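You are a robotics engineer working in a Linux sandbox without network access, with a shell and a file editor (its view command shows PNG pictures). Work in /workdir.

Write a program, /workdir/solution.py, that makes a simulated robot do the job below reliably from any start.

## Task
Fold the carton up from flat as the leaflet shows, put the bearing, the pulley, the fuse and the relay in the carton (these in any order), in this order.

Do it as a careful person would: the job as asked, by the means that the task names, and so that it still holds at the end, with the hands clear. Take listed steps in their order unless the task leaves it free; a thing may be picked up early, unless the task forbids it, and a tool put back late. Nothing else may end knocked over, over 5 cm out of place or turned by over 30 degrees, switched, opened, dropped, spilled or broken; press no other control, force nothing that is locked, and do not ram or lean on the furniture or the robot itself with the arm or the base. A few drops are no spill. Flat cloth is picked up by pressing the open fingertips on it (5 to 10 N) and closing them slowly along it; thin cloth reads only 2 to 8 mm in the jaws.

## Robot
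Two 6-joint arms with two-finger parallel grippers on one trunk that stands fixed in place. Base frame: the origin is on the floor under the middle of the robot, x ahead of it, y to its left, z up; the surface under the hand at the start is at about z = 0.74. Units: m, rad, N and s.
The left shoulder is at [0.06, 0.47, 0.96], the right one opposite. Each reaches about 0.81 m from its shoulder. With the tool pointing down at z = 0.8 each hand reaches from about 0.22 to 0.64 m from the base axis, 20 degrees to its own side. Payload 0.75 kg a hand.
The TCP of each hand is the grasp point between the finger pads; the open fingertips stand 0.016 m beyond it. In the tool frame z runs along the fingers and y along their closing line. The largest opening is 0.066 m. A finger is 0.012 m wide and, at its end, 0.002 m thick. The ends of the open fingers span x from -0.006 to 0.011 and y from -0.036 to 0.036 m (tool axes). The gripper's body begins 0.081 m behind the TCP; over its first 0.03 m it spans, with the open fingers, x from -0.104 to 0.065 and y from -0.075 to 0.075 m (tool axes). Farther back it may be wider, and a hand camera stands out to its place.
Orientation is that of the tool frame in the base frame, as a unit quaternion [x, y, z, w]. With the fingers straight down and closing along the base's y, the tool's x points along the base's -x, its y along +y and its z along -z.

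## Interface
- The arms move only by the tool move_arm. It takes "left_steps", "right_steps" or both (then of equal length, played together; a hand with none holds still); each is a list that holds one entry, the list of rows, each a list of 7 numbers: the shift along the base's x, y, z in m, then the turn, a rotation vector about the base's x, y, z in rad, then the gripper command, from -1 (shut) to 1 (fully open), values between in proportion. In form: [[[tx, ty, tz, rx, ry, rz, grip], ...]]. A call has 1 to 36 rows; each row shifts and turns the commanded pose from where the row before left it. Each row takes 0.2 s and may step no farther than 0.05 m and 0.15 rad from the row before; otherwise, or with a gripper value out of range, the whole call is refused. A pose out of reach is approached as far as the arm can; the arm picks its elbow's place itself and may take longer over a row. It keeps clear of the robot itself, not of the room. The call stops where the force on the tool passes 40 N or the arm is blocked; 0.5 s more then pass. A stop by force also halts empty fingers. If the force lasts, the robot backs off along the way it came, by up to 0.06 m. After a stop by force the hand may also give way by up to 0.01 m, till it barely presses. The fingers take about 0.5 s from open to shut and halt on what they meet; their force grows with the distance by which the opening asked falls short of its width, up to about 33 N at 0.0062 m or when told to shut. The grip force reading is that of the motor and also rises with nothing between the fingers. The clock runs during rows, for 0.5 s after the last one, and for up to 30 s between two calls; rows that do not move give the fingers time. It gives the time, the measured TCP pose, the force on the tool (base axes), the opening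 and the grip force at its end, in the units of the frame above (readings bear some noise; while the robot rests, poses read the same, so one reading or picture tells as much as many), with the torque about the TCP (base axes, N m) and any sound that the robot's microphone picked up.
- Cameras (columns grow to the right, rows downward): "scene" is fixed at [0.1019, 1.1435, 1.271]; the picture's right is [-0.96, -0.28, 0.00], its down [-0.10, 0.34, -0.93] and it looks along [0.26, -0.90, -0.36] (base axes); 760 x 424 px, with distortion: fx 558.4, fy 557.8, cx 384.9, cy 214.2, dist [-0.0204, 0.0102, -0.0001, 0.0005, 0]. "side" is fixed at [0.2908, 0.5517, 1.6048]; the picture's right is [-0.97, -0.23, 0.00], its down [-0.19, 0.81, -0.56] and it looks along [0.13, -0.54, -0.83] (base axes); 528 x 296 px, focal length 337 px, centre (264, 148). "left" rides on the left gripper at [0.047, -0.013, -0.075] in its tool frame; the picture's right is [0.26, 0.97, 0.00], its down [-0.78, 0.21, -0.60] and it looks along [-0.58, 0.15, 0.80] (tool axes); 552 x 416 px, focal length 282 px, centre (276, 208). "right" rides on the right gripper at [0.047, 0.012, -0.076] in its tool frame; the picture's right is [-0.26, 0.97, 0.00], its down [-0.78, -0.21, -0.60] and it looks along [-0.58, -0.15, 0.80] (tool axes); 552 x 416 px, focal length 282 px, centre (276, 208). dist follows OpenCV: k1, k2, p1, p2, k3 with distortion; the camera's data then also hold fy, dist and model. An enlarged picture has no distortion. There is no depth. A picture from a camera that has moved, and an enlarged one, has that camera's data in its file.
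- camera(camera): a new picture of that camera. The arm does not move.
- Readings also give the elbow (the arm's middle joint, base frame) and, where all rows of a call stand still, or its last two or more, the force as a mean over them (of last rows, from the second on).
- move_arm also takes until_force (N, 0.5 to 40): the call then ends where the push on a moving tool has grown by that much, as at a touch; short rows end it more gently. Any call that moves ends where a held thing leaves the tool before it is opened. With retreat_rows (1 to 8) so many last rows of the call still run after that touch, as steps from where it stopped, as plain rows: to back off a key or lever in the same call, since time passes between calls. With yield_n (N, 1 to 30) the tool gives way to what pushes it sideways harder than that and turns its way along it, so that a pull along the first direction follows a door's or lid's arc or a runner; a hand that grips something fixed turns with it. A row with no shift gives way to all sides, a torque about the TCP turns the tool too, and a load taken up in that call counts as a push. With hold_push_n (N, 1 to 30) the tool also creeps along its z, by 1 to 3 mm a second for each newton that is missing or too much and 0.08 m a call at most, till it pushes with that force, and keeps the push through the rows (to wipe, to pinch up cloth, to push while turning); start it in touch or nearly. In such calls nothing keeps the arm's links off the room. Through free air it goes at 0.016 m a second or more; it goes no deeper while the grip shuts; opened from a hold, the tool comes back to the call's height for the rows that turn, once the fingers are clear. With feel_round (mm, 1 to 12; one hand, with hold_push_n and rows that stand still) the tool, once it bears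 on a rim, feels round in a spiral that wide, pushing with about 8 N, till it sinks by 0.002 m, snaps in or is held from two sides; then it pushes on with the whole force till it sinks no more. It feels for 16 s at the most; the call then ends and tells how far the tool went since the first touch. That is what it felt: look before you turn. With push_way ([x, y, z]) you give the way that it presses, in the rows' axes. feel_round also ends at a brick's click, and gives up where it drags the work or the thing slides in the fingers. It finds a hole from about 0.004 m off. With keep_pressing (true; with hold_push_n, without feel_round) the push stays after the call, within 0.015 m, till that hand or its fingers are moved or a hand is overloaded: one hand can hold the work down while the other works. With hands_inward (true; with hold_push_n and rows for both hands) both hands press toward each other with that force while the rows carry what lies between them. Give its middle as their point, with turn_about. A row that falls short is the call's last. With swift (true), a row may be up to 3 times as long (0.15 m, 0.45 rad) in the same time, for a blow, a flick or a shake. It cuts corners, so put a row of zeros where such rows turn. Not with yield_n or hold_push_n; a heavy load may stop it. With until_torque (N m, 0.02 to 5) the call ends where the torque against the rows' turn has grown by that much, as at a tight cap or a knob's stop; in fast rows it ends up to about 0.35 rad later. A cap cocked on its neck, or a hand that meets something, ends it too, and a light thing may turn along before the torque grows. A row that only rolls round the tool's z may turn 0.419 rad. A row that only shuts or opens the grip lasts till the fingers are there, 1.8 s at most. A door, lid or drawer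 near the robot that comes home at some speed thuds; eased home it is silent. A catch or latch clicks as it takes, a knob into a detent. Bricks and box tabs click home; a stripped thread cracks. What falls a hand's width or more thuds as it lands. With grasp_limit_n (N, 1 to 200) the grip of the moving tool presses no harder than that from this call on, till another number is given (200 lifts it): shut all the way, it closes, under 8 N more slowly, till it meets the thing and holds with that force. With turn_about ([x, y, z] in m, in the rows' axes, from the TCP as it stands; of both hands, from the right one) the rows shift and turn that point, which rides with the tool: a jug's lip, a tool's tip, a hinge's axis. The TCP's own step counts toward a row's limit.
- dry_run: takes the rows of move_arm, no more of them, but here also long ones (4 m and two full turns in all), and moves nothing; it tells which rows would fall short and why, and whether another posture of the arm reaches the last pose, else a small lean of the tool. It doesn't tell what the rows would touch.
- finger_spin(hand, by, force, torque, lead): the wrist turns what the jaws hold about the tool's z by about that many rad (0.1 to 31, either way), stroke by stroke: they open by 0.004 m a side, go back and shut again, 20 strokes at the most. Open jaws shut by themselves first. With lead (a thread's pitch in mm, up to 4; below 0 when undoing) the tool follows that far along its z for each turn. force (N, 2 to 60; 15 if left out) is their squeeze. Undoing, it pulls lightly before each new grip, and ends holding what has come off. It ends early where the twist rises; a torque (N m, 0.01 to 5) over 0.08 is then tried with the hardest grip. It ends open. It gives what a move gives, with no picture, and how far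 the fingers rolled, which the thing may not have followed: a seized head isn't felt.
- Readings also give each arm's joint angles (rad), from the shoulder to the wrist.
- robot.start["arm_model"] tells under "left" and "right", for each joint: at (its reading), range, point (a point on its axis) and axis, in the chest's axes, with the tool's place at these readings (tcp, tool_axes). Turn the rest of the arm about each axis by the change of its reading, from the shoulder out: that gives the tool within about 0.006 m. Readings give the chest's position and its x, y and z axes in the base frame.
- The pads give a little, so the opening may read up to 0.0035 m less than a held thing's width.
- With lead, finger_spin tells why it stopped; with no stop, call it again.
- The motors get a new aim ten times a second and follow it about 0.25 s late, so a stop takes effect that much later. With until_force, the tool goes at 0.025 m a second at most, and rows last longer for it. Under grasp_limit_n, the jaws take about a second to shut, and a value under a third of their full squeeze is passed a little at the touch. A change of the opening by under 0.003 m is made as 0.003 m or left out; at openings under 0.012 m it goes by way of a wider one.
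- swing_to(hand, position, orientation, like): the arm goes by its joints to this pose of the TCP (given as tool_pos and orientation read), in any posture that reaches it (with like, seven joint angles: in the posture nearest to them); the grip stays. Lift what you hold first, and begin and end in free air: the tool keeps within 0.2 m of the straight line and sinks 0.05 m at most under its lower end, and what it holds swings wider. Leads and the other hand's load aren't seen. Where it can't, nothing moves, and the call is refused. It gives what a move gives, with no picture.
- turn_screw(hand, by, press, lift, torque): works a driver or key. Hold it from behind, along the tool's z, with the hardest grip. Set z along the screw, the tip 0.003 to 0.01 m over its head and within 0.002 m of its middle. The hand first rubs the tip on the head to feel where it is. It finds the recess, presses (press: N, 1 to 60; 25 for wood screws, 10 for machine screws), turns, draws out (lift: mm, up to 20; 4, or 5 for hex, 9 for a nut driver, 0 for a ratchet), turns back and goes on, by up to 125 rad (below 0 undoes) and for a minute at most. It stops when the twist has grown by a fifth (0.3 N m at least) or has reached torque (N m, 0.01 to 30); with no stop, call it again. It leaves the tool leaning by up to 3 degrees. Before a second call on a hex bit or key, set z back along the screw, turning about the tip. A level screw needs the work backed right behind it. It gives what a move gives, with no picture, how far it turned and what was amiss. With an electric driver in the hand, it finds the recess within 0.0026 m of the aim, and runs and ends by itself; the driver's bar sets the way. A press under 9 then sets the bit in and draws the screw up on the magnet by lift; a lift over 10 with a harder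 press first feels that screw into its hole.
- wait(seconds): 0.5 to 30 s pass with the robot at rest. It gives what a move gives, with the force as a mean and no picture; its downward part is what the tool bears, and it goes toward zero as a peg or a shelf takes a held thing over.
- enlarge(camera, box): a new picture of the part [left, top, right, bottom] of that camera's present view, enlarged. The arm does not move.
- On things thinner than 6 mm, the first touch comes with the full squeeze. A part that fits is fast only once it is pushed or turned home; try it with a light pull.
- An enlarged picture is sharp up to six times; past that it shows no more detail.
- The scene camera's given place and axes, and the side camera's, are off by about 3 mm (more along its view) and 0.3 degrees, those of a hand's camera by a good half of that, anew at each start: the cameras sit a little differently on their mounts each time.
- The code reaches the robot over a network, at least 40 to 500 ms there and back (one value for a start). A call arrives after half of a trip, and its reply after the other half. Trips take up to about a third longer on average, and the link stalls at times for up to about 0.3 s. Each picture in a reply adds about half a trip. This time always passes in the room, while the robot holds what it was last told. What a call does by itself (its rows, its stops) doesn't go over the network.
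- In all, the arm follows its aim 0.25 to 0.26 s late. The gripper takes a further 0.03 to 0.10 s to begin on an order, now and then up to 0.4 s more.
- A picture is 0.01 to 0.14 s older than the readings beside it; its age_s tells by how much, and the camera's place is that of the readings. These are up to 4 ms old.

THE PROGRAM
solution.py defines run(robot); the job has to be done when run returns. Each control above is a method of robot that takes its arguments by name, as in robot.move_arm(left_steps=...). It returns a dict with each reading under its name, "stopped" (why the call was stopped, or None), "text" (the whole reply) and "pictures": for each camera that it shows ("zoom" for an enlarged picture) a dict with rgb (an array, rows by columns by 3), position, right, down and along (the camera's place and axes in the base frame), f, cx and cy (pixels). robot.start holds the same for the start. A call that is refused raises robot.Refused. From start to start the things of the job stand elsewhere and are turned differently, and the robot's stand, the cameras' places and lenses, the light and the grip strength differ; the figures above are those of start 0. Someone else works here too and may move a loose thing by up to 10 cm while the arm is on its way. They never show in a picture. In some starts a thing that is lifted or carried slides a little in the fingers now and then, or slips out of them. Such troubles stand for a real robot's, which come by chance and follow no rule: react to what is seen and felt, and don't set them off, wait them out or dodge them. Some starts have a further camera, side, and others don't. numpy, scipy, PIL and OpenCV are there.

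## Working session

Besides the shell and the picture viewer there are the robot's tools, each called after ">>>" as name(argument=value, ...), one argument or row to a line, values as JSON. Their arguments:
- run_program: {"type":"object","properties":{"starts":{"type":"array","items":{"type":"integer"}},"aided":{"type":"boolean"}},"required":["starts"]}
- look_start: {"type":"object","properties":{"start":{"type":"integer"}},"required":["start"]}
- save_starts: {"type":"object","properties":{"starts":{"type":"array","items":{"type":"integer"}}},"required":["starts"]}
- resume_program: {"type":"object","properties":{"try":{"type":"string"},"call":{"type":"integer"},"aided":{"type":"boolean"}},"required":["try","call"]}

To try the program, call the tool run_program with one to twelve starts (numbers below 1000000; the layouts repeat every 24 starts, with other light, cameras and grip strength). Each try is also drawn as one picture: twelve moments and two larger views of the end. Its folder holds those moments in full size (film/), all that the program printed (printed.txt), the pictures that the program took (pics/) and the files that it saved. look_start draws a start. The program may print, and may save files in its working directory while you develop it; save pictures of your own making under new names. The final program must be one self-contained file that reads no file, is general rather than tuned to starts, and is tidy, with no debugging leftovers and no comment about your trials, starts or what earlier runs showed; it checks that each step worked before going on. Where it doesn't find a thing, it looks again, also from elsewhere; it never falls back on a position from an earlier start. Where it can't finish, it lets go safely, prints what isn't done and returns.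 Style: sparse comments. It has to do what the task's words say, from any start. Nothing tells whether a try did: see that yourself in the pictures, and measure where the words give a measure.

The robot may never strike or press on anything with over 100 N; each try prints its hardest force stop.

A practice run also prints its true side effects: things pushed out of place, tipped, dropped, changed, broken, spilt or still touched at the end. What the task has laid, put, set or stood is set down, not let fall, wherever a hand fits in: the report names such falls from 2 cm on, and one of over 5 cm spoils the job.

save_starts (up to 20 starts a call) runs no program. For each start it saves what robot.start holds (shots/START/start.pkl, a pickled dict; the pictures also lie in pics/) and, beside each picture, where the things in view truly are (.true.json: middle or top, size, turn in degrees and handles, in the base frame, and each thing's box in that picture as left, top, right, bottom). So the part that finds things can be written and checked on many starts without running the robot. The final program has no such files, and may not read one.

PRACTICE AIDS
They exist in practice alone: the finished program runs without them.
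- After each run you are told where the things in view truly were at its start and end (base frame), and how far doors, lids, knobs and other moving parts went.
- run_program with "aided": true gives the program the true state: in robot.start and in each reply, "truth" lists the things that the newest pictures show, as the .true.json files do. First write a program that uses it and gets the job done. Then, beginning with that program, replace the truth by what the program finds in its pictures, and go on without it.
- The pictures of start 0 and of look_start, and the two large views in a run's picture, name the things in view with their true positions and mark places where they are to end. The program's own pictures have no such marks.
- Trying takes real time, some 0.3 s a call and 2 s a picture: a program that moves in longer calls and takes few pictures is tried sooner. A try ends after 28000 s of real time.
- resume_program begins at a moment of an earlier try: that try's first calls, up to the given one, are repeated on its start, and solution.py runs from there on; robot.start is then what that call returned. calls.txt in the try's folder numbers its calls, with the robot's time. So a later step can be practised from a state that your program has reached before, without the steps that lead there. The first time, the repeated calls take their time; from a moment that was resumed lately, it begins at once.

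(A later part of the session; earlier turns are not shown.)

View /workdir/runs/083_start183/film.png

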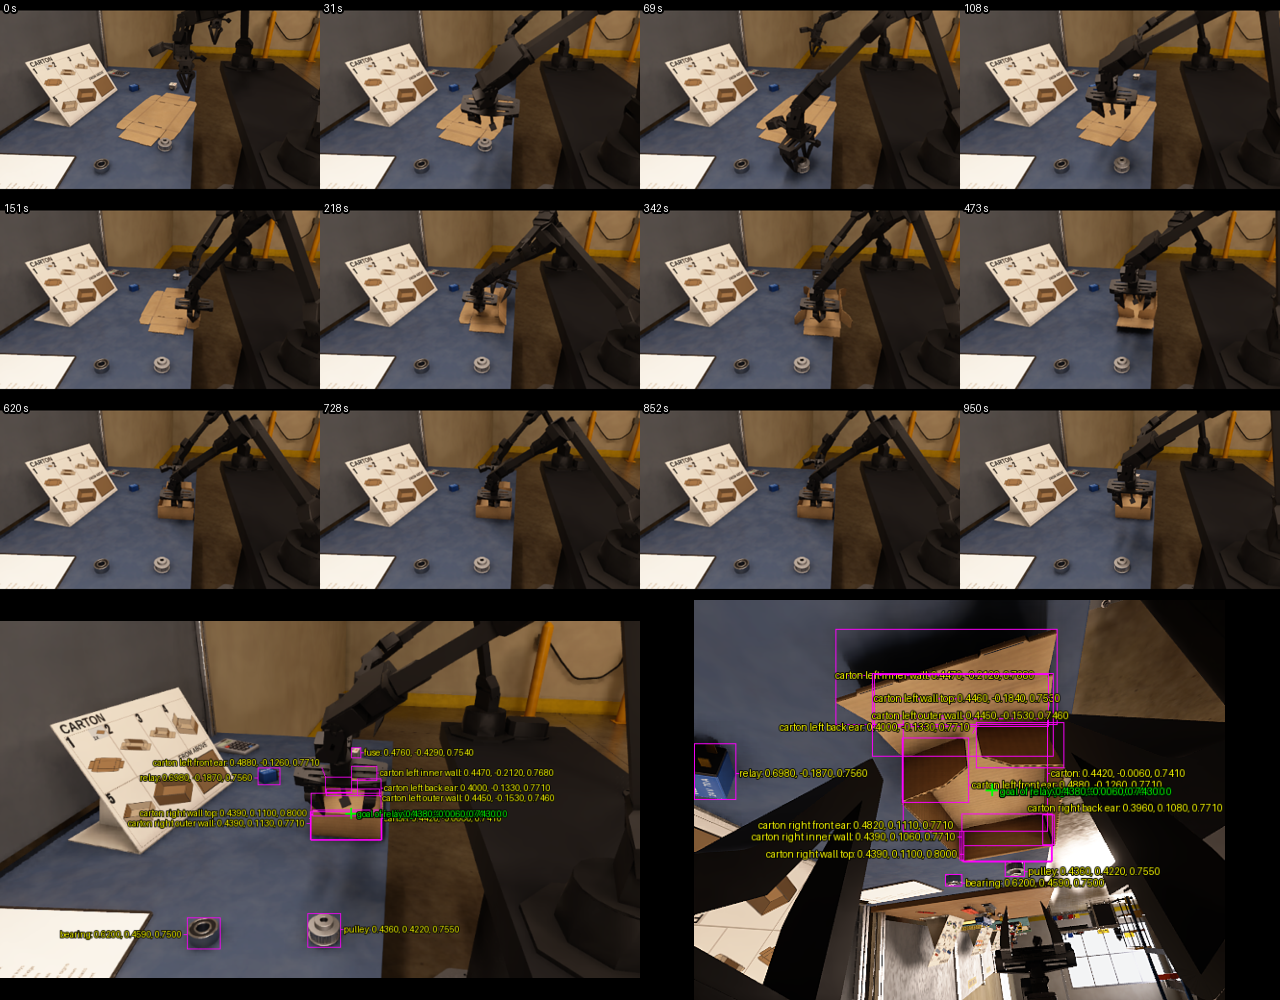

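```bash
cd /workdir; cat src/e_fold.py; ls runs/083_start183; ls runs/083_start183/pics | wc -l
```

```text
class Finger:
    """One fingertip, steered in mm and N along the carton's u (counted toward the hand's own end), its v, and up."""

    def __init__(self, folder, arm, axes, width=0, toward=None):
        self.folder, self.rig, self.carton, self.arm = folder, folder.rig, folder.carton, arm
        self.axes, self.width, self.ground = axes, width, folder.ground[arm]
        self.toward = None if toward is None else self.vector(*toward, 0)

    @property
    def height(self):
        return 1000 * (self.arm.tip(self.toward)[2] - TABLE - self.ground)

    def vector(self, u, v, up):
        return self.arm.side * u * self.carton.u + v * self.carton.v + up * Z

    def point(self, u, v, height):
        return self.carton.point(0, 0, self.ground) + self.vector(u, v, height) / 1000

    def pose(self, u, v, height, width=None, axes=None):
        self.width, self.axes = self.width if width is None else width, self.axes if axes is None else axes
        return tip_at(self.point(u, v, height), self.axes, self.width / 1000, self.toward)

    def reach(self, *points):
        self.rig.travel({self.arm: [self.pose(*point) for point in points]})

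    def go(self, *points, push=NONE, step=20, ease=0):
        """The holding hand meanwhile pushes back, and bears down less by `ease`."""
        self.arm.push, holder = self.vector(*push), self.rig.other(self.arm)
        if holder.holding:
            holder.push = -0.6 * self.arm.push * [1, 1, 0] + ease * Z
        self.rig.move({self.arm: [self.pose(*point) for point in points]}, step / 1000)

    def plant(self, u, v):
        """Stands the tip on the table."""
        self.reach((u, v, 10))
        self.rig.touch_down({self.arm: self.pose(u, v, 0)}, 15)
        self.arm.relax()
        self.ground = self.folder.ground[self.arm] = self.arm.tip(self.toward)[2] - TABLE


def polar(radius, degrees):
    return radius * np.array([cos(degrees), sin(degrees)])


class Folder:
    """Folds the carton. One hand holds it down while the other works."""

    def __init__(self, bench):
        self.bench, self.rig, self.carton = bench, bench.rig, bench.carton
        self.ground = dict.fromkeys(self.rig.arms, 0.002)

    @property
    def station(self):
        return max(0.39, self.bench.table_edge + 0.085)

    def press(self, spots, lean):
        """Stands each hand's shut fingers on the card at (u, v), and presses."""
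        fingers = {}
        for arm, spot in spots.items():
            for tilt in 0, -4, -8:
                fingers[arm] = Finger(self, arm, sidewise(arm, -Y, lean, tilt))
                if arm.stretch(*fingers[arm].pose(*spot, 0)[:2]) < 0.52:
                    break
        self.rig.travel({arm: [fingers[arm].pose(*spot, 14)] for arm, spot in spots.items()})
        self.rig.touch_down({arm: fingers[arm].pose(*spot, 4) for arm, spot in spots.items()}, 17)
        self.ground.update({arm: arm.tip()[2] - TABLE - THICK for arm in spots})

    def hold(self, arm, u, v, lean, *doubts):
        self.press({arm: (u, v)}, lean)
        self.bench.look([self.rig.other(arm)], *doubts)
        arm.holding = True

    def shift(self, x, slack=1):
        """Slides the carton by its flat ends to the middle of the table, square to the robot and this far from it."""
        rig, carton = self.rig, self.carton
        flat = [arm for arm in rig.arms if carton["outer", arm.side] < 15]
        for _ in range(4):
            self.bench.look(rig.arms)
            middle, goal, yaw = carton.point(0, 0, 0), np.array([x, 0, TABLE]), carton["yaw"]
            if not flat or max(abs(middle[0] - x) / 0.008, abs(middle[1]) / 0.015, abs(yaw) / 4) < slack:
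                return
            across = {arm: np.clip(1000 * (0.4 - carton.point(arm.side * 0.16, 0, 0)[0]), -45, 45) for arm in flat}
            self.press({arm: (160, across[arm]) if arm in flat else (47, 0) for arm in rig.arms}, 23)
            ways, shares = {}, np.linspace(0, 1, 2 + int(abs(yaw) / 5))[1:]
            for arm in rig.arms:
                (position, axes), spoke = arm.target(), arm.tip() - middle
                shifts = [t * (goal - middle) + turn(np.radians(-t * yaw) * Z) @ spoke - spoke for t in shares]
                ways[arm] = [(position + shift, axes, None) for shift in shifts]
                arm.push = 7 * unit(shifts[-1] - ([NONE] + shifts)[-2])
            rig.move(ways, 0.008)
            lags = {arm: (arm.target()[0] - arm.pose()[0]) * [1, 1, 0] for arm in rig.arms}
            rig.move({arm: [(arm.target()[0] + 1.4 * lag, None, None)] for arm, lag in lags.items()}, 0.004)
            carton.state.update(x=x, y=0, yaw=0)
        raise Setback("the carton does not slide into place")

    def repeat(self, action, arm, doubt, done, complaint):
        """Acts and looks by turns till it is done."""
        for tries_left in 3, 2, 1, 0:
            self.bench.look([arm], doubt)
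            if done():
                return
            if tries_left:
                action()
        raise Setback(complaint)

    def lift_ear(self, arm, sv):
        """Pushes on the edge of a flat ear, so that friction takes it up."""
        finger, v = Finger(self, arm, endwise(arm, self.carton.u, 14), 66, (1, 0)), sv * 100
        finger.plant(192, v)
        finger.go((186.5, v, 0), (186.5, v, 0), push=(-11, 0, -2))
        for angles in (3, 7, 12, 17, 22), (27, 32, 37, 42):
            finger.go(*[(114.7 + 71.5 * cos(a), v, 71.5 * sin(a)) for a in angles],
                      push=(-11 * cos(angles[1] + 2), 0, -11 * sin(angles[1] + 2)), step=7)
        finger.go((181, v, 55), (205, v, 40))

    def pull_wall(self, arm, sv):
        """Takes the lifted ear in the jaws and turns the wall up by it."""
        rig, v = self.rig, sv * 105
        finger = Finger(self, arm, endwise(arm, self.carton.u, 42), 66, (1, 0))
        finger.reach((205, v, 20))
        finger.go((200, v, 5), (166, v, 7))
        rig.move({arm: [(None, None, 0)] * 3})
        if arm.opening < 0.0008:
            raise Setback("the ear is not in the jaws")
        rig.travel({rig.other(arm): [self.bench.look_pose(rig.other(arm))]})
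        (position, axes), crease, most = arm.target(), finger.point(0, sv * 77, 1), 45 if sv < 0 else 60
        angles = *range(5, most + 1, 5), *np.linspace(most, 0.6 * (most - 14), 4)
        turns = [turn(np.radians(sv * angle) * self.carton.u) for angle in angles]
        rig.move({arm: [(crease + r @ (position - crease), r @ axes, None) for r in turns]})
        position, axes = arm.target()
        rig.move({arm: [(None, None, 0.05)] * 3 + [(position - 0.06 * axes[:, 2] + 0.02 * Z, None, None)]})

    def on_ear(self, sv, angle, along, up, off=0):
        """The point beside an ear at this angle, so far along it, up its wall and off its outer face."""
        wall, (out, inward) = self.carton["wall", sv], polar(along, angle) + polar(off, angle - 90)
        return 114.7 + out, sv * (77 + up * cos(wall) - inward * sin(wall)), up * sin(wall) + inward * cos(wall)

    def flatten_ear(self, arm, sv):
        finger = Finger(self, arm, sidewise(arm, self.carton.u, 15))
        finger.reach(self.on_ear(sv, 40, 56, 14))
        finger.go(*[self.on_ear(sv, angle, 56, 14) for angle in (20, 10, 0, -3)], step=8)
        finger.go(self.on_ear(sv, 30, 56, 14))

    def overfold_wall(self, arm, sv, u):
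        """Gets a finger under the wall and lays it nearly onto the base, as it springs halfway back."""
        start = self.carton["wall", sv]
        finger = Finger(self, arm, sidewise(arm, self.carton.u, 33, sv * 8), 66, (0, sv))

        def behind(angle):
            if angle <= 80:
                below = np.interp(angle, [min(start, 79), 80], [max(57 * sin(start) - 7, 8), 11])
                return (u, sv * (77 + 57 * cos(angle) + 1.5 * sin(angle) - 0.2 * below), 57 * sin(angle) - below + 3,
                        np.interp(angle, [min(start, 69), 70], [66, 45]))
            out, up = polar(np.interp(angle, [100, 108, 160], [46, 44, 48]), angle) + polar(2, angle - 90)
            tilt = sv * np.interp(angle, [80, 130], [8, 15])
            return u, sv * (77 + out), up + 4.5, 45, sidewise(arm, self.carton.u, 33, tilt)

        finger.reach((u, sv * (90 + 57 * cos(start)), behind(start)[2]))
        finger.go(behind(start))
        for angle in 30, 45, 60, 80, 100, 115, 130:
            if angle > start:
                push = 0, -sv * (7 if angle <= 80 else 8 * sin(angle)), 4 * cos(angle)
                # Past upright, the bent ear props the base up under the holding hand until it slips.
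                finger.go(behind(max(start, angle - 7)), behind(angle), push=push, step=6 if angle <= 100 else 2.5,
                          ease=4 * (angle == 130 and sv > 0))
                if angle > 50:
                    arm.strain()
        # From here on the ears are levered back, which takes much more force.
        for angle, force in (140, 10), (147, 17), (153, 19), (157, 20), (160, 20), (163, 20), (166, 20):
            finger.go(behind(angle), push=(3, -sv * 7 * sin(angle), -force), step=2)
            if angle > 155 and (finger.height < (20 if sv < 0 else 23) or norm(arm.force) > 32):
                break
        arm.relax()
        finger.go((u, sv * 45, 33), (u, sv * 70, 48), (u, sv * 100, 48))

    def raise_wall(self, sv):
        rig, look, carton, wall, ear = self.rig, self.bench.look, self.carton, ("wall", sv), ("ear", 1, sv)
        right, doubts = [rig.right], (between(wall, 0, 100), between(ear, -45, 45), between(("ear", -1, sv), -45, 10))
        look(rig.arms, *doubts)
        self.shift(max(0.425, self.bench.table_edge + 0.112) if sv < 0 else 0.39)
        if carton[wall] < 9:
            if carton[ear] < 11:
                self.hold(rig.left, 135, sv * 100, 20)
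                self.repeat(lambda: self.lift_ear(rig.right, sv), rig.right, between(ear, 0, 45),
                            lambda: carton[ear] >= 11, "the ear slips off the finger")
            self.pull_wall(rig.right, sv)
            look(rig.arms, between(wall, 0, 45), between(ear, 0, 45))
            if carton[wall] < 9:
                raise Setback("the wall did not come up with its ear")
        if carton[wall] < 35 and carton[ear] > 12:
            self.flatten_ear(rig.right, sv)
            look(right, between(wall, 0, 45), between(ear, 0, 45))
        arm, u, v = (rig.right, -40, 45) if sv < 0 else (rig.left, 80, -35)
        self.hold(rig.other(arm), 38 - u, v, 30)
        self.overfold_wall(arm, sv, u)
        carton.state.update({wall: 84, ear: -33, ("ear", -1, sv): -33})
        look(rig.arms, *doubts)
        if carton[wall] < 80:
            raise Setback("the wall sprang too far back")

    def fold_ear(self, arm, sv):
        rig, look, carton, wall, ear = self.rig, self.bench.look, self.carton, ("wall", sv), ("ear", arm.side, sv)
        doubt = [{ear: angle} for angle in (-35, -10, 0, 80)]
        look(rig.arms, doubt)
        self.shift(self.station, 2)
        # The holding fingers also keep the wall from leaning in, or its ear would catch on the flat end.
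        self.hold(rig.other(arm), 47, sv * 55, 23, between(wall, 70, 100))
        finger = Finger(self, arm, sidewise(arm, carton.u, 15))
        root = finger.point(115, sv * 77, 0)
        finger.reach(self.on_ear(sv, -57, 52, 33, 12))
        angles = *range(-42, 100, 20), *range(110, 171, 10), 130, 110, 90, 70
        finger.go(*[self.on_ear(sv, angle, 52, 33, 12) for angle in angles], step=15)
        carton.state[ear] = 80
        look(rig.arms, doubt)
        if norm(finger.point(115, sv * 77, 0) - root) > 0.008:
            raise Setback("the ear caught and dragged the carton along")
        if carton[ear] < 35:
            raise Setback("the ear still stands out")
        carton.state[ear] = 80

    def push_wall(self, arm, sv):
        """Pushes a standing wall past upright; the friction in its crease then keeps it some degrees farther in."""
        finger = Finger(self, arm, sidewise(arm, self.carton.u, 20))
        finger.reach((85, sv * 106, 43))
        finger.go((85, sv * 75.5, 43), push=(0, -3 * sv, 0), step=8)
        finger.go((85, sv * 100, 43), step=10)

    def lift_flap(self, arm):
        """Pushes on the edge of a flat end, so that friction takes it up, and curls it."""
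        finger = Finger(self, arm, endwise(arm, self.carton.u, 14), 66, (1, 0))
        start = max(self.carton["top", arm.side] + self.carton["inner", arm.side], 0)

        def edge(angle):
            outer = min(max(angle - start, 0) / 3, 6)
            out, up = polar(61, outer) + polar(np.interp(angle, [44, 60], [59, 54]), outer + angle)
            return 118 + out, 0, up

        finger.plant(244, 0)
        finger.go(*[edge(max(start - 5, 0))] * 2, push=(-10, 0, -2))
        for angles, force in ((2, 5, 8, 12, 16), 11.5), ((20, 24, 28), 13), ((33, 38, 44), 12):
            push = -force * cos(angles[1] + 3), 0, -force * sin(angles[1] + 3)
            finger.go(*[edge(max(start - 5, angle)) for angle in angles], push=push, step=5)
        finger.go(*map(edge, (50, 56, 64)), push=(-7, 0, -3), step=5)
        finger.go((226, 0, 56), (258, 0, 38))

    def raise_end(self, arm):
        """Reaches in under the curled end and stands its outer wall up, past the ears."""
        finger = Finger(self, arm, endwise(arm, self.carton.u, 42), 66, (1, 0))

        def under(*angles):
            return [(118 + 51 * cos(angle), 0, 51 * sin(angle)) for angle in angles]

        finger.reach((254, 0, 18))
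        finger.go((246, 0, 5), (200, 0, 5), (178, 0, 6), push=(-2, 0, 0), step=12)
        for angles in (12, 20, 30), (42, 55), (68, 80):
            finger.go(*under(*angles), push=(-5 * sin(angles[1]), 0, 4 * cos(angles[1])), step=8)
        finger.go(*under(60, 45, 30), (210, 0, 75))

    def roll_end(self, arm):
        """One finger rolls the end over; the other then backs it while the tabs are worked into their slots."""
        rig, u = self.rig, self.carton.u
        finger = Finger(self, arm, endwise(arm, u, 40), 66, (-1, 0))

        def rolled(angle, length, backing):
            inner = np.array([110.7, 57]) - polar(length, angle) + polar(1.5, angle + 90)
            out, down = 123 - inner[0], inner[1] - backing
            return inner[0], 0, inner[1], np.hypot(out, down), endwise(arm, u, np.degrees(np.arctan2(down, out)))

        def rock(leans, width, push=NONE):
            arm.push = push
            rig.move({arm: [tip_at(finger.point(110, 0, 16.5), endwise(arm, u, lean), width) for lean in leans]})

        finger.reach((238, 0, 58))
        finger.go((200, 0, 58), (170, 0, 76), (145, 0, 86), (100, 0, 86), push=(-2, 0, 0), step=12)
        finger.go(rolled(-38, 35, 42), rolled(-20, 34, 38), push=(-2, 0, -1), step=12)
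        finger.go(rolled(-5, 34, 36), rolled(10, 34, 34), push=(0, 0, -4), step=12)
        finger.go(rolled(22, 37, 31), rolled(33, 42, 27), push=(0, 0, -5), step=12)
        finger.go(rolled(47, 46, 22), rolled(62, 47, 17), push=(0, 0, -2), step=12)
        if finger.height > 23:
            raise Setback("the end did not roll over")
        for _ in range(4):
            rock((-3, 0, 3, 6, 8, 8), 0)
            if arm.opening < 0.0105:
                break
            rock((3, -3), arm.opening + 0.004)
        for lean in -4, -8, -12, -16, -20:
            heard = rig.clicks
            rock([lean], 0, -4 * Z)
            if heard >= 2:
                break
        rock([lean] * 3, 0.033)
        rock([0], 0.033)

    def seat_end(self, arm):
        """Presses on top of the rolled end, which takes the tabs all the way down."""
        finger = Finger(self, arm, sidewise(arm, self.carton.u, -3))
        finger.reach((113, 0, 74))
        self.rig.touch_down({arm: finger.pose(113, 0, 63)}, 24)
        arm.relax()
        finger.go((113, 0, 80))

    def close_end(self, arm):
        rig, look, carton, shapes = self.rig, self.bench.look, self.carton, end_shapes(arm.side)
        outer, top, inner = shapes[0]

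        def stands():
            look(rig.arms, shapes)
            return carton[outer] > (62 if rig.clicks >= 2 else 80)

        stood = stands()
        if not stood or rig.clicks < 2:
            self.shift(self.station, 2.5)
            self.hold(rig.other(arm), 47, 0, 23)
            self.repeat(lambda: self.lift_flap(arm), arm, shapes,
                        lambda: carton[outer] + carton[top] + carton[inner] > 11, "the end slips off the finger")
            self.repeat(lambda: self.raise_end(arm), arm, shapes, lambda: carton[outer] > 25, "the end wall stays down")
            if carton["outer", -arm.side] < 80:
                for sv in SIDES:
                    self.push_wall(arm, sv)
            self.roll_end(arm)
            if not stands():
                raise Setback("the end sprang open")
        carton.state.update(shapes[-1])
        self.seat_end(arm)
        if rig.clicks < 2 and not stood:
            raise Setback("the tabs did not click home")
        rig.clicks = 0

    def steps(self):
        arms, walls = self.rig.arms, {"front": -1, "back": 1}.items()
        return ([(f"raise the {name} wall", self.raise_wall, sv) for name, sv in walls]
                + [(f"fold the {arm.name} {name} ear in", self.fold_ear, arm, sv) for arm in arms for name, sv in walls]
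                + [(f"roll the {arm.name} end over", self.close_end, arm) for arm in arms])
calls.txt
film
film.png
pics
printed.txt
solution.py
206
```

```bash
cd /workdir; cat src/a_base.py src/c_robot.py src/d_bench.py src/g_run.py
```

```text
"""Folds a roll-end tray carton from its flat blank and puts four parts in it."""
import itertools
import re

import cv2
import numpy as np
from scipy.ndimage import map_coordinates
from scipy.optimize import least_squares
from scipy.spatial.transform import Rotation

X, Y, Z = np.eye(3)
NONE = np.zeros(3)
TABLE = 0.74
OPEN = 0.066
THICK = 0.003
SIDES = (-1, 1)
ALOFT = np.array([-np.inf, -np.inf, TABLE + 0.125])
STAY = (None, None, None)
CELL = 0.004
GRID = np.array([[(x, y, TABLE) for y in np.arange(-0.7, 0.7, CELL)] for x in np.arange(0.12, 0.86, CELL)])


class Setback(Exception):
    """A step did not go as planned."""


def sin(degrees):
    return np.sin(np.radians(degrees))


def cos(degrees):
    return np.cos(np.radians(degrees))


def tan(degrees):
    return np.tan(np.radians(degrees))


def norm(vector):
    return float(np.linalg.norm(vector))


def unit(vector):
    return np.asarray(vector, float) / max(norm(vector), 1e-9)


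def turn(vector):
    return Rotation.from_rotvec(vector).as_matrix()


def turn_of(matrix):
    return Rotation.from_matrix(matrix).as_rotvec()


def tool_axes(along, closing):
    z = unit(along)
    y = unit(closing - (closing @ z) * z)
    return np.column_stack([np.cross(y, z), y, z])


def facing(heading, lean):
    """Fingers down and closing across the heading; the hand, with its camera behind it, leans back by this much."""
    return tool_axes(-Z + tan(lean) * heading, np.cross(Z, heading))


def fingertip(axes, width, finger):
    """From the TCP to the end of the finger on the side of the vector `finger`, or to the middle."""
    side = 0 if finger is None else np.sign(axes[:, 1] @ finger)
    return axes @ [0.003, side * width / 2, 0.016]


def tip_at(point, axes, width, finger=None):
    return point - fingertip(axes, width, finger), axes, width


class Arm:
    """Kinematics of one arm, and commands that allow for its soft, sticky joints."""

    JOINTS = [0, 1, 3, 4, 5, 6]
    STICTION = np.array([1.7, 0, 6, 2.5, 3.8, 2.5]) / 1000
    LOADED_STICTION = np.array([0, 0.75, 0, 0, 0, 0])
    STIFFNESS = np.array([90, 250, 270, 60, 90, 10.0])
    SAG = np.array([0, 2.26, 2.05, 2.5, 3, 0]) / 1000
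    MOST_LOAD = np.array([0.05, 0.012, 0.012, 0.02, 0.02, 0.02])

    def __init__(self, start, name):
        model = start["arm_model"][name]
        chest, origin = np.array(start["chest axes"]).T, np.array(start["chest position"])
        self.name, self.side = name, 1 if name == "right" else -1
        self.home = np.array(model["at"])[self.JOINTS]
        self.limits = np.array(model["range"])[self.JOINTS]
        self.points = np.array(model["point"])[self.JOINTS] @ chest.T + origin
        self.axes = np.array([unit(chest @ model["axis"][j]) for j in self.JOINTS])
        self.tcp = chest @ model["tcp"] + origin
        self.tool = Rotation.from_matrix(chest @ np.array(model["tool_axes"]).T).as_matrix()
        self.offset, self.mount = np.zeros(6), np.zeros(6)
        self.bias, self.heading = np.zeros(6), np.zeros(6)
        self.relax()
        self.read(start)
        self.halt(OPEN)

    def halt(self, width):
        """At the start and after a stop, the arm is told to stay where it is."""
        self.aim, self.width, self.command = self.q.copy(), width, self.forward(self.q - self.sag(self.q))[:2]

    def read(self, reply):
        position = np.array(reply[self.name + "_tool_pos"])
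        axes = Rotation.from_quat(reply[self.name + "_orientation"]).as_matrix()
        self.reading = position, axes
        self.opening = reply[self.name + "_opening"]
        self.force = np.array(reply[self.name + "_ft_force"])
        # The pose reads finer than the joint angles do.
        q = np.array(reply[self.name + "_joint angles"])[self.JOINTS]
        p, r, jacobian, _ = self.forward(q)
        weight = np.repeat([1e4, 1e3], 3)
        a, miss = jacobian * weight[:, None], np.r_[position - p, turn_of(axes @ r.T)] * weight
        self.q = q + np.linalg.solve(a.T @ a + np.eye(6) / 0.002 ** 2, a.T @ miss)

    def forward(self, q):
        r, t, axes, points = np.eye(3), NONE, [], []
        for axis, point, step in zip(self.axes, self.points, turn(self.axes * (q - self.home)[:, None])):
            axes.append(r @ axis)
            points.append(r @ point + t)
            r, t = r @ step, t + r @ (point - step @ point)
        p, axes, points = r @ self.tcp + t, np.array(axes), np.array(points)
        return p, r @ self.tool, np.vstack([np.cross(axes, p - points).T, axes.T]), points

    def inverse(self, position, axes, q):
        weight = np.repeat([1, 0.2], 3)
        for _ in range(60):
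            p, r, jacobian, _ = self.forward(q + self.offset)
            a, miss = jacobian * weight[:, None], np.r_[position - p, turn_of(axes @ r.T)] * weight
            if norm(miss) < 1e-4:
                break
            step = np.linalg.solve(a.T @ a + 1e-4 * np.eye(6), a.T @ miss)
            q = np.clip(q + step / max(1, abs(step).max() / 0.3), *self.limits.T)
        if norm(miss) > 1e-3:
            raise Setback(f"the {self.name} hand does not reach {np.round(position, 2)}")
        return q

    def sag(self, q):
        p, r, jacobian, points = self.forward(q)
        torque = np.zeros(6)
        for mass, centre, n in (0.8, points[1:3].mean(0), 2), (0.9, points[3], 3), (0.9, p - 0.11 * r[:, 2], 6):
            torque[:n] += np.sum(jacobian[3:].T[:n] * np.cross(centre - points[:n], -9.81 * mass * Z), 1)
        return torque * self.SAG

    def pose(self):
        return self.forward(self.q + self.offset)[:2]

    def target(self):
        return self.forward(self.aim + self.offset)[:2]

    def tip(self, finger=None):
        position, axes = self.pose()
        return position + fingertip(axes, self.opening, finger)

    def away(self, point):
        return unit((point - self.points[1]) * [1, 1, 0])

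    def span(self, point):
        return norm((point - self.points[1])[:2])

    def stretch(self, position, axes):
        """Distance from the shoulder to the wrist at this pose of the tool."""
        return norm(position - 0.2 * axes[:, 2] - self.points[1])

    def relax(self):
        self.push, self.load, self.holding = NONE, np.zeros(6), False

    def learn(self, moved):
        """Makes up for the miss after a move in free air. A gross one means that the robot has changed its command."""
        if norm(self.pose()[0] - self.target()[0]) > 0.009:
            self.command = self.command_for(self.q)
        else:
            self.bias += 0.2 * moved * np.clip(self.aim - self.q, -0.008, 0.008)

    def strain(self):
        """Leans harder into a load that holds the hand back."""
        self.load = np.clip(self.load + 0.5 * (self.aim - self.q), -self.MOST_LOAD, self.MOST_LOAD)

    def plan(self, way, step, swing):
        """Joint angles and openings along straight lines through (position, axes, width); None keeps one."""
        (p, r), q, width, stations = self.target(), self.aim, self.width, []
        for position, axes, wanted in way:
            position, axes = p if position is None else position, r if axes is None else axes
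            wanted, twist = width if wanted is None else wanted, turn_of(axes @ r.T)
            n = max(1, int(np.ceil(max(norm(position - p) / step, norm(twist) / swing) - 1e-6)))
            for t in np.arange(1, n + 1) / n:
                q = self.inverse(p + t * (position - p), turn(t * twist) @ r, q)
                stations.append((q, width + t * (wanted - width)))
            p, r, width = position, axes, wanted
        return stations

    def effort(self, q):
        return self.forward(q)[2][:3].T @ self.push / self.STIFFNESS

    def command_for(self, q):
        """The pose to ask for so that the arm, heading as it is, comes to q and pushes with self.push there."""
        sag = self.sag(q)
        stiction = (self.STICTION + self.LOADED_STICTION * abs(sag)) * self.heading
        return self.forward(q + stiction + self.effort(q) + self.bias + self.load - sag)[:2]

    def commands(self, stations):
        last, poses = self.aim.copy(), []
        for q, _ in stations:
            moved = abs(q - last) > 0.0015
            self.heading[moved], last[moved] = np.sign(q - last)[moved], q[moved]
            poses.append(self.command_for(q))
        return poses


def sidewise(arm, u, lean, tilt=0):
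    """Fingers down and closing across the carton; the hand leans to its own end, and by tilt away from the robot."""
    v = np.cross(Z, u)
    return tool_axes(-Z - arm.side * tan(lean) * u - tan(tilt) / cos(lean) * v, -arm.side * v)


def endwise(arm, u, lean, tilt=0):
    """As sidewise, but closing along the carton."""
    return tool_axes(-Z - arm.side * tan(lean) * u - tan(tilt) * np.cross(Z, u), -u)


def aimed_at(point, axes, distance, width=OPEN):
    """The pose from which the hand's camera sees the point clear of the fingers."""
    return point - axes @ (distance * unit([-0.27, 0, 0.96]) + [0.047, 0, -0.075]), axes, width


class Rig:
    """Both arms and their cameras."""

    def __init__(self, robot):
        self.robot = robot
        self.left, self.right = self.arms = Arm(robot.start, "left"), Arm(robot.start, "right")
        self.clicks, self.views = 0, {}

    def other(self, arm):
        return self.left if arm is self.right else self.right

    def take(self, reply):
        for arm in self.arms:
            arm.read(reply)
        self.views.clear()
        self.clicks += sum(line.count("click") for line in reply["text"].split("\n") if line.startswith("heard"))
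        return reply

    def view(self, arm):
        return View(self.robot.camera(camera=arm.name)["pictures"][arm.name], arm)

    def move(self, ways, step=0.035, swing=0.12, free=False, carrying=False):
        """Moves each arm of `ways` along its way. In free air the arms learn how far they miss."""
        before = {arm: arm.q.copy() for arm in ways}
        plans = {arm: arm.plan(ways.get(arm, [STAY]), step, swing) for arm in self.arms if arm in ways or arm.holding}
        length = max(map(len, plans.values()))
        plans = {arm: plan + plan[-1:] * (length - len(plan)) for arm, plan in plans.items()}
        poses = {arm: arm.commands(plan) for arm, plan in plans.items()}
        done = 0
        while done < length:
            done = self.send(plans, poses, done, carrying)
        for arm in ways if free else ():
            arm.learn(abs(arm.q - before[arm]) > 0.01)

    def travel(self, goals, carrying=False):
        """Takes each hand up, over and down to its goal, a list of poses."""
        ways = {}
        for arm, way in goals.items():
            arm.relax()
            (here, axes), (there, turned, width) = arm.target(), way[0]
            ways[arm] = [(np.maximum(here, ALOFT), axes, None), (np.maximum(there, ALOFT), turned, width), *way, STAY]
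        self.move(ways, free=True, carrying=carrying)

    def send(self, plans, poses, first, carrying):
        """Plays as many stations from `first` on as one call takes; gives the next one to play."""
        rows, stations = {arm: [] for arm in plans}, []
        for index in range(first, len(next(iter(plans.values())))):
            steps = {arm: np.r_[poses[arm][index][0] - arm.command[0], turn_of(poses[arm][index][1] @ arm.command[1].T)]
                     for arm in plans}
            n = int(np.ceil(max(max(norm(s[:3]) / 0.049, norm(s[3:]) / 0.148, 0.1) for s in steps.values())))
            if len(stations) + n > 36:
                break
            stations += [index] * n
            for arm, step in steps.items():
                arm.command, (arm.aim, arm.width) = poses[arm][index], plans[arm][index]
                rows[arm] += [[*map(float, step / n), float(np.clip(2 * arm.width / OPEN - 1, -1, 1))]] * n
        try:
            reply = self.take(self.robot.move_arm(**{arm.name + "_steps": [rows[arm]] for arm in rows}))
        except self.robot.Refused as refusal:
            raise Setback(f"a move was refused: {refusal}")
        reason = reply["stopped"]
        if not reason:
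            return stations[-1] + 1
        row = re.search(r"row (\d+)", reason)
        reached = stations[min(int(row.group(1)), len(stations)) - 1] if row else first
        for arm in self.arms:
            if arm in plans or arm.name in reason:
                arm.halt(plans[arm][reached][1] if arm in plans else arm.width)
        # Card that brushes both fingers passes for a held thing.
        if "left the tool" in reason and not carrying:
            return reached
        raise Setback(reason.split(";")[0])

    def touch_down(self, poses, force):
        """Lowers the hands to these poses and pushes down till the force reads this much; the push stays on."""
        ways = {arm: [pose] for arm, pose in poses.items()}
        while ways:
            for arm in ways:
                arm.push = arm.push - np.clip(force - arm.force[2], 2.5, 5) * Z
            self.move(ways, step=0.005)
            ways = {arm: [STAY] for arm in ways if arm.force[2] < force - 2 and norm(arm.push) < 45}
        for arm in poses:
            if arm.force[2] < 0.6 * force:
                raise Setback("a fingertip found nothing to stand on")
            position, axes = arm.target()
            standing = arm.inverse(np.r_[position[:2], arm.pose()[0][2]], axes, arm.aim)
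            arm.aim, arm.load, arm.push = standing, arm.aim + arm.effort(arm.aim) - standing, NONE


class Sighting:
    """Where one hand's camera saw the flat blank, in the camera's own axes, and how surely."""

    def __init__(self, carton, view, state, matches):
        (axes, *_), (origin, *_) = carton.frames(state)
        panel, points, pixels, normal = matches
        self.view, self.mark = view, points.mean(0)
        middle = origin + axes @ self.mark
        self.seen = view.axes.T @ (middle - view.position), view.axes.T @ axes
        spokes = carton.placed(state, panel, points) - middle
        shown = [view.project(middle + view.axes @ nudge[:3] + spokes @ turn(view.axes @ nudge[3:]).T)
                 for nudge in 1e-5 * np.eye(7, 6, -1)]
        slope = np.sum((np.array(shown[1:]) - shown[0]) * normal, 2) / 1.5e-5
        covariance = np.linalg.inv(slope @ slope.T) + np.diag([7e-4] * 3 + [2e-3] * 3) ** 2
        self.weight = np.linalg.inv(np.linalg.cholesky(covariance))

    def misfit(self, axes, origin):
        view = self.view
        return self.weight @ np.r_[self.seen[0] - view.axes.T @ (origin + axes @ self.mark - view.position),
                                   turn_of(self.seen[1] @ axes.T @ view.axes)]


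def calibrate(arms, carton, sightings):
    """Finds the joints' zero errors, the cameras' seats and the blank's pose that agree with all sightings."""
    spread = np.tile([0.025, 0.015, 0.015, 0.04, 0.03, 0.03] + [0.0012] * 3 + [0.003] * 3, len(arms))

    def errors(guess):
        state = {**carton.state, **dict(zip(carton.POSE, guess[:3] * [0.01, 0.01, 1] + pose))}
        (axes, *_), (origin, *_) = carton.frames(state)
        for arm, values in zip(arms, (guess[3:] * spread).reshape(-1, 12)):
            arm.offset, arm.mount = values[:6], values[6:]
        for s in sightings:
            s.view.place(s.view.arm.offset, s.view.arm.mount)
        return state, np.array([s.misfit(axes, origin) for s in sightings]).reshape(-1, 6)

    pose = np.array([carton[key] for key in carton.POSE])
    fit = least_squares(lambda guess: np.r_[errors(guess)[1].ravel(), guess[3:], guess[:3] / 2],
                        np.zeros(3 + len(spread)), loss="soft_l1", f_scale=2, ftol=1e-4)
    carton.state, misses = errors(fit.x)
    return np.linalg.norm(misses, axis=1)


class Bench:
    """The robot and what it knows of the things on its table."""

    def __init__(self, robot):
        self.robot, self.rig, self.carton, self.table_edge = robot, Rig(robot), Carton(), None

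    def look_pose(self, arm, lean=25):
        end = self.carton.point(arm.side * 0.17, 0, 0)
        end[:2] = np.clip(end[0], 0.37, 0.47), -arm.side * np.clip(-arm.side * end[1], 0.14, 0.26)
        return aimed_at(end, sidewise(arm, -Y, lean), 0.25)

    def clear_for(self, arm):
        """Takes the other hand out of the middle of the table."""
        other = self.rig.other(arm)
        if -other.side * other.target()[0][1] < 0.16:
            self.rig.travel({other: [self.look_pose(other)]})

    def withdraw(self):
        """Opens the hands a little and takes them clear, by turns in case they are in each other's way."""
        waiting = sorted(self.rig.arms, key=lambda arm: arm.holding)
        for arm in waiting * 4:
            if arm not in waiting:
                continue
            try:
                arm.relax()
                position, axes = arm.pose()
                if position[2] < ALOFT[2] - 0.01:
                    loose, back = min(arm.opening + 0.012, OPEN), position - 0.03 * axes[:, 2]
                    self.rig.move({arm: [(position, axes, loose), STAY, STAY, (back, None, None)]})
                self.rig.travel({arm: [self.look_pose(arm)]})
                waiting.remove(arm)
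            except Setback:
                continue

    def insist(self, what, step, *arguments, tries=5):
        """Tries the step till it works; tells whether it did."""
        for _ in range(tries):
            try:
                step(*arguments)
                return True
            except Setback as setback:
                print(f"Trying to {what}: {setback}.")
                self.withdraw()
        return False

    def find_blank(self):
        """Finds the flat blank, and from it how the arms' readings are off."""
        rig, carton, sightings = self.rig, self.carton, []
        scene = View(self.robot.camera(camera="scene")["pictures"]["scene"])
        state = carton.search_pose([scene], {**carton.state, "x": 0.45, "y": 0, "yaw": 0}, 0.2, 90, 0.02)
        state = carton.search_pose([scene], state, 0.024, 8, 0.008)
        carton.state = carton.refine([scene], state, carton.POSE, (5, 3, 2))[0]
        freedom = {**carton.POSE, "z": 0.02, "roll": 5, "pitch": 5}
        for hold, lean, back, distance in ((sidewise, 25, 0, 0.25), (endwise, 40, 0, 0.24), (endwise, 12, 0.06, 0.21),
                                           (sidewise, 10, 0, 0.19), (sidewise, 35, 0.06, 0.3)):
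            ends = {arm: np.minimum(carton.point(arm.side * 0.17, 0, 0), [0.47, 1, 1]) - back * X for arm in rig.arms}
            for arm, end in ends.items():
                end[1] = -arm.side * max(-arm.side * end[1], 0.14)
            rig.travel({arm: [aimed_at(end, hold(arm, -Y, lean), distance)] for arm, end in ends.items()})
            for view in map(rig.view, rig.arms):
                state = carton.search_pose([view], carton.state, 0.07, 12, 0.01)
                state, (matches,), share = carton.refine([view], state, freedom, (24, 16, 10, 6, 4, 3))
                if share > 0.8 and len(matches[0]) > 60:
                    sightings.append(Sighting(carton, view, state, matches))
            misses = calibrate(rig.arms, carton, sightings)
        sightings = [s for s, miss in zip(sightings, misses) if miss < 5]
        if len(sightings) < len(misses):
            calibrate(rig.arms, carton, sightings)
        if min(sum(s.view.arm is arm for s in sightings) for arm in rig.arms) < 3:
            raise Setback("the blank was not seen alike from all sides")

    def look(self, arms, *doubts):
        """Brings the carton's pose up to date, and the creases in doubt; each doubt lists the settings to try."""
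        rig, views = self.rig, []
        for lean in 25, 8:
            if views or not set(arms) <= set(rig.views):
                rig.travel({arm: [self.look_pose(arm, lean)] for arm in arms})
                rig.views = {arm: rig.view(arm) for arm in arms}
            views += [rig.views[arm].within(self.table_edge) for arm in arms]
            if self.carton.fit(views, doubts, held=any(arm.holding for arm in rig.arms)):
                return
        raise Setback("the carton is not where it was looked for")


def do_job(bench, packer):
    """Gives the steps that are left undone."""
    folding = Folder(bench).steps()
    packing = [(f"put the {part.name} in the carton", packer.pack, part) for part in packer.parts]
    if not (bench.insist("find the blank", bench.find_blank) and bench.insist("look over the table", packer.explore)):
        return folding + packing
    for part in packer.parts:
        bench.insist(f"move the {part.name} aside", packer.move_aside, part, tries=3)
    for index, step in enumerate(folding):
        if not bench.insist(*step):
            return folding[index:] + packing
    for step in packing:
        bench.insist(*step)
    # Packing a part again only looks, if it still lies in the carton.
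    return [step for step in packing if not bench.insist(*step, tries=2)]


def run(robot):
    bench = Bench(robot)
    undone = do_job(bench, Packer(bench))
    bench.withdraw()
    if undone:
        print("Not done: " + "; ".join(step[0] for step in undone) + ".")
    else:
        print("The carton is folded and holds all four parts.")
```

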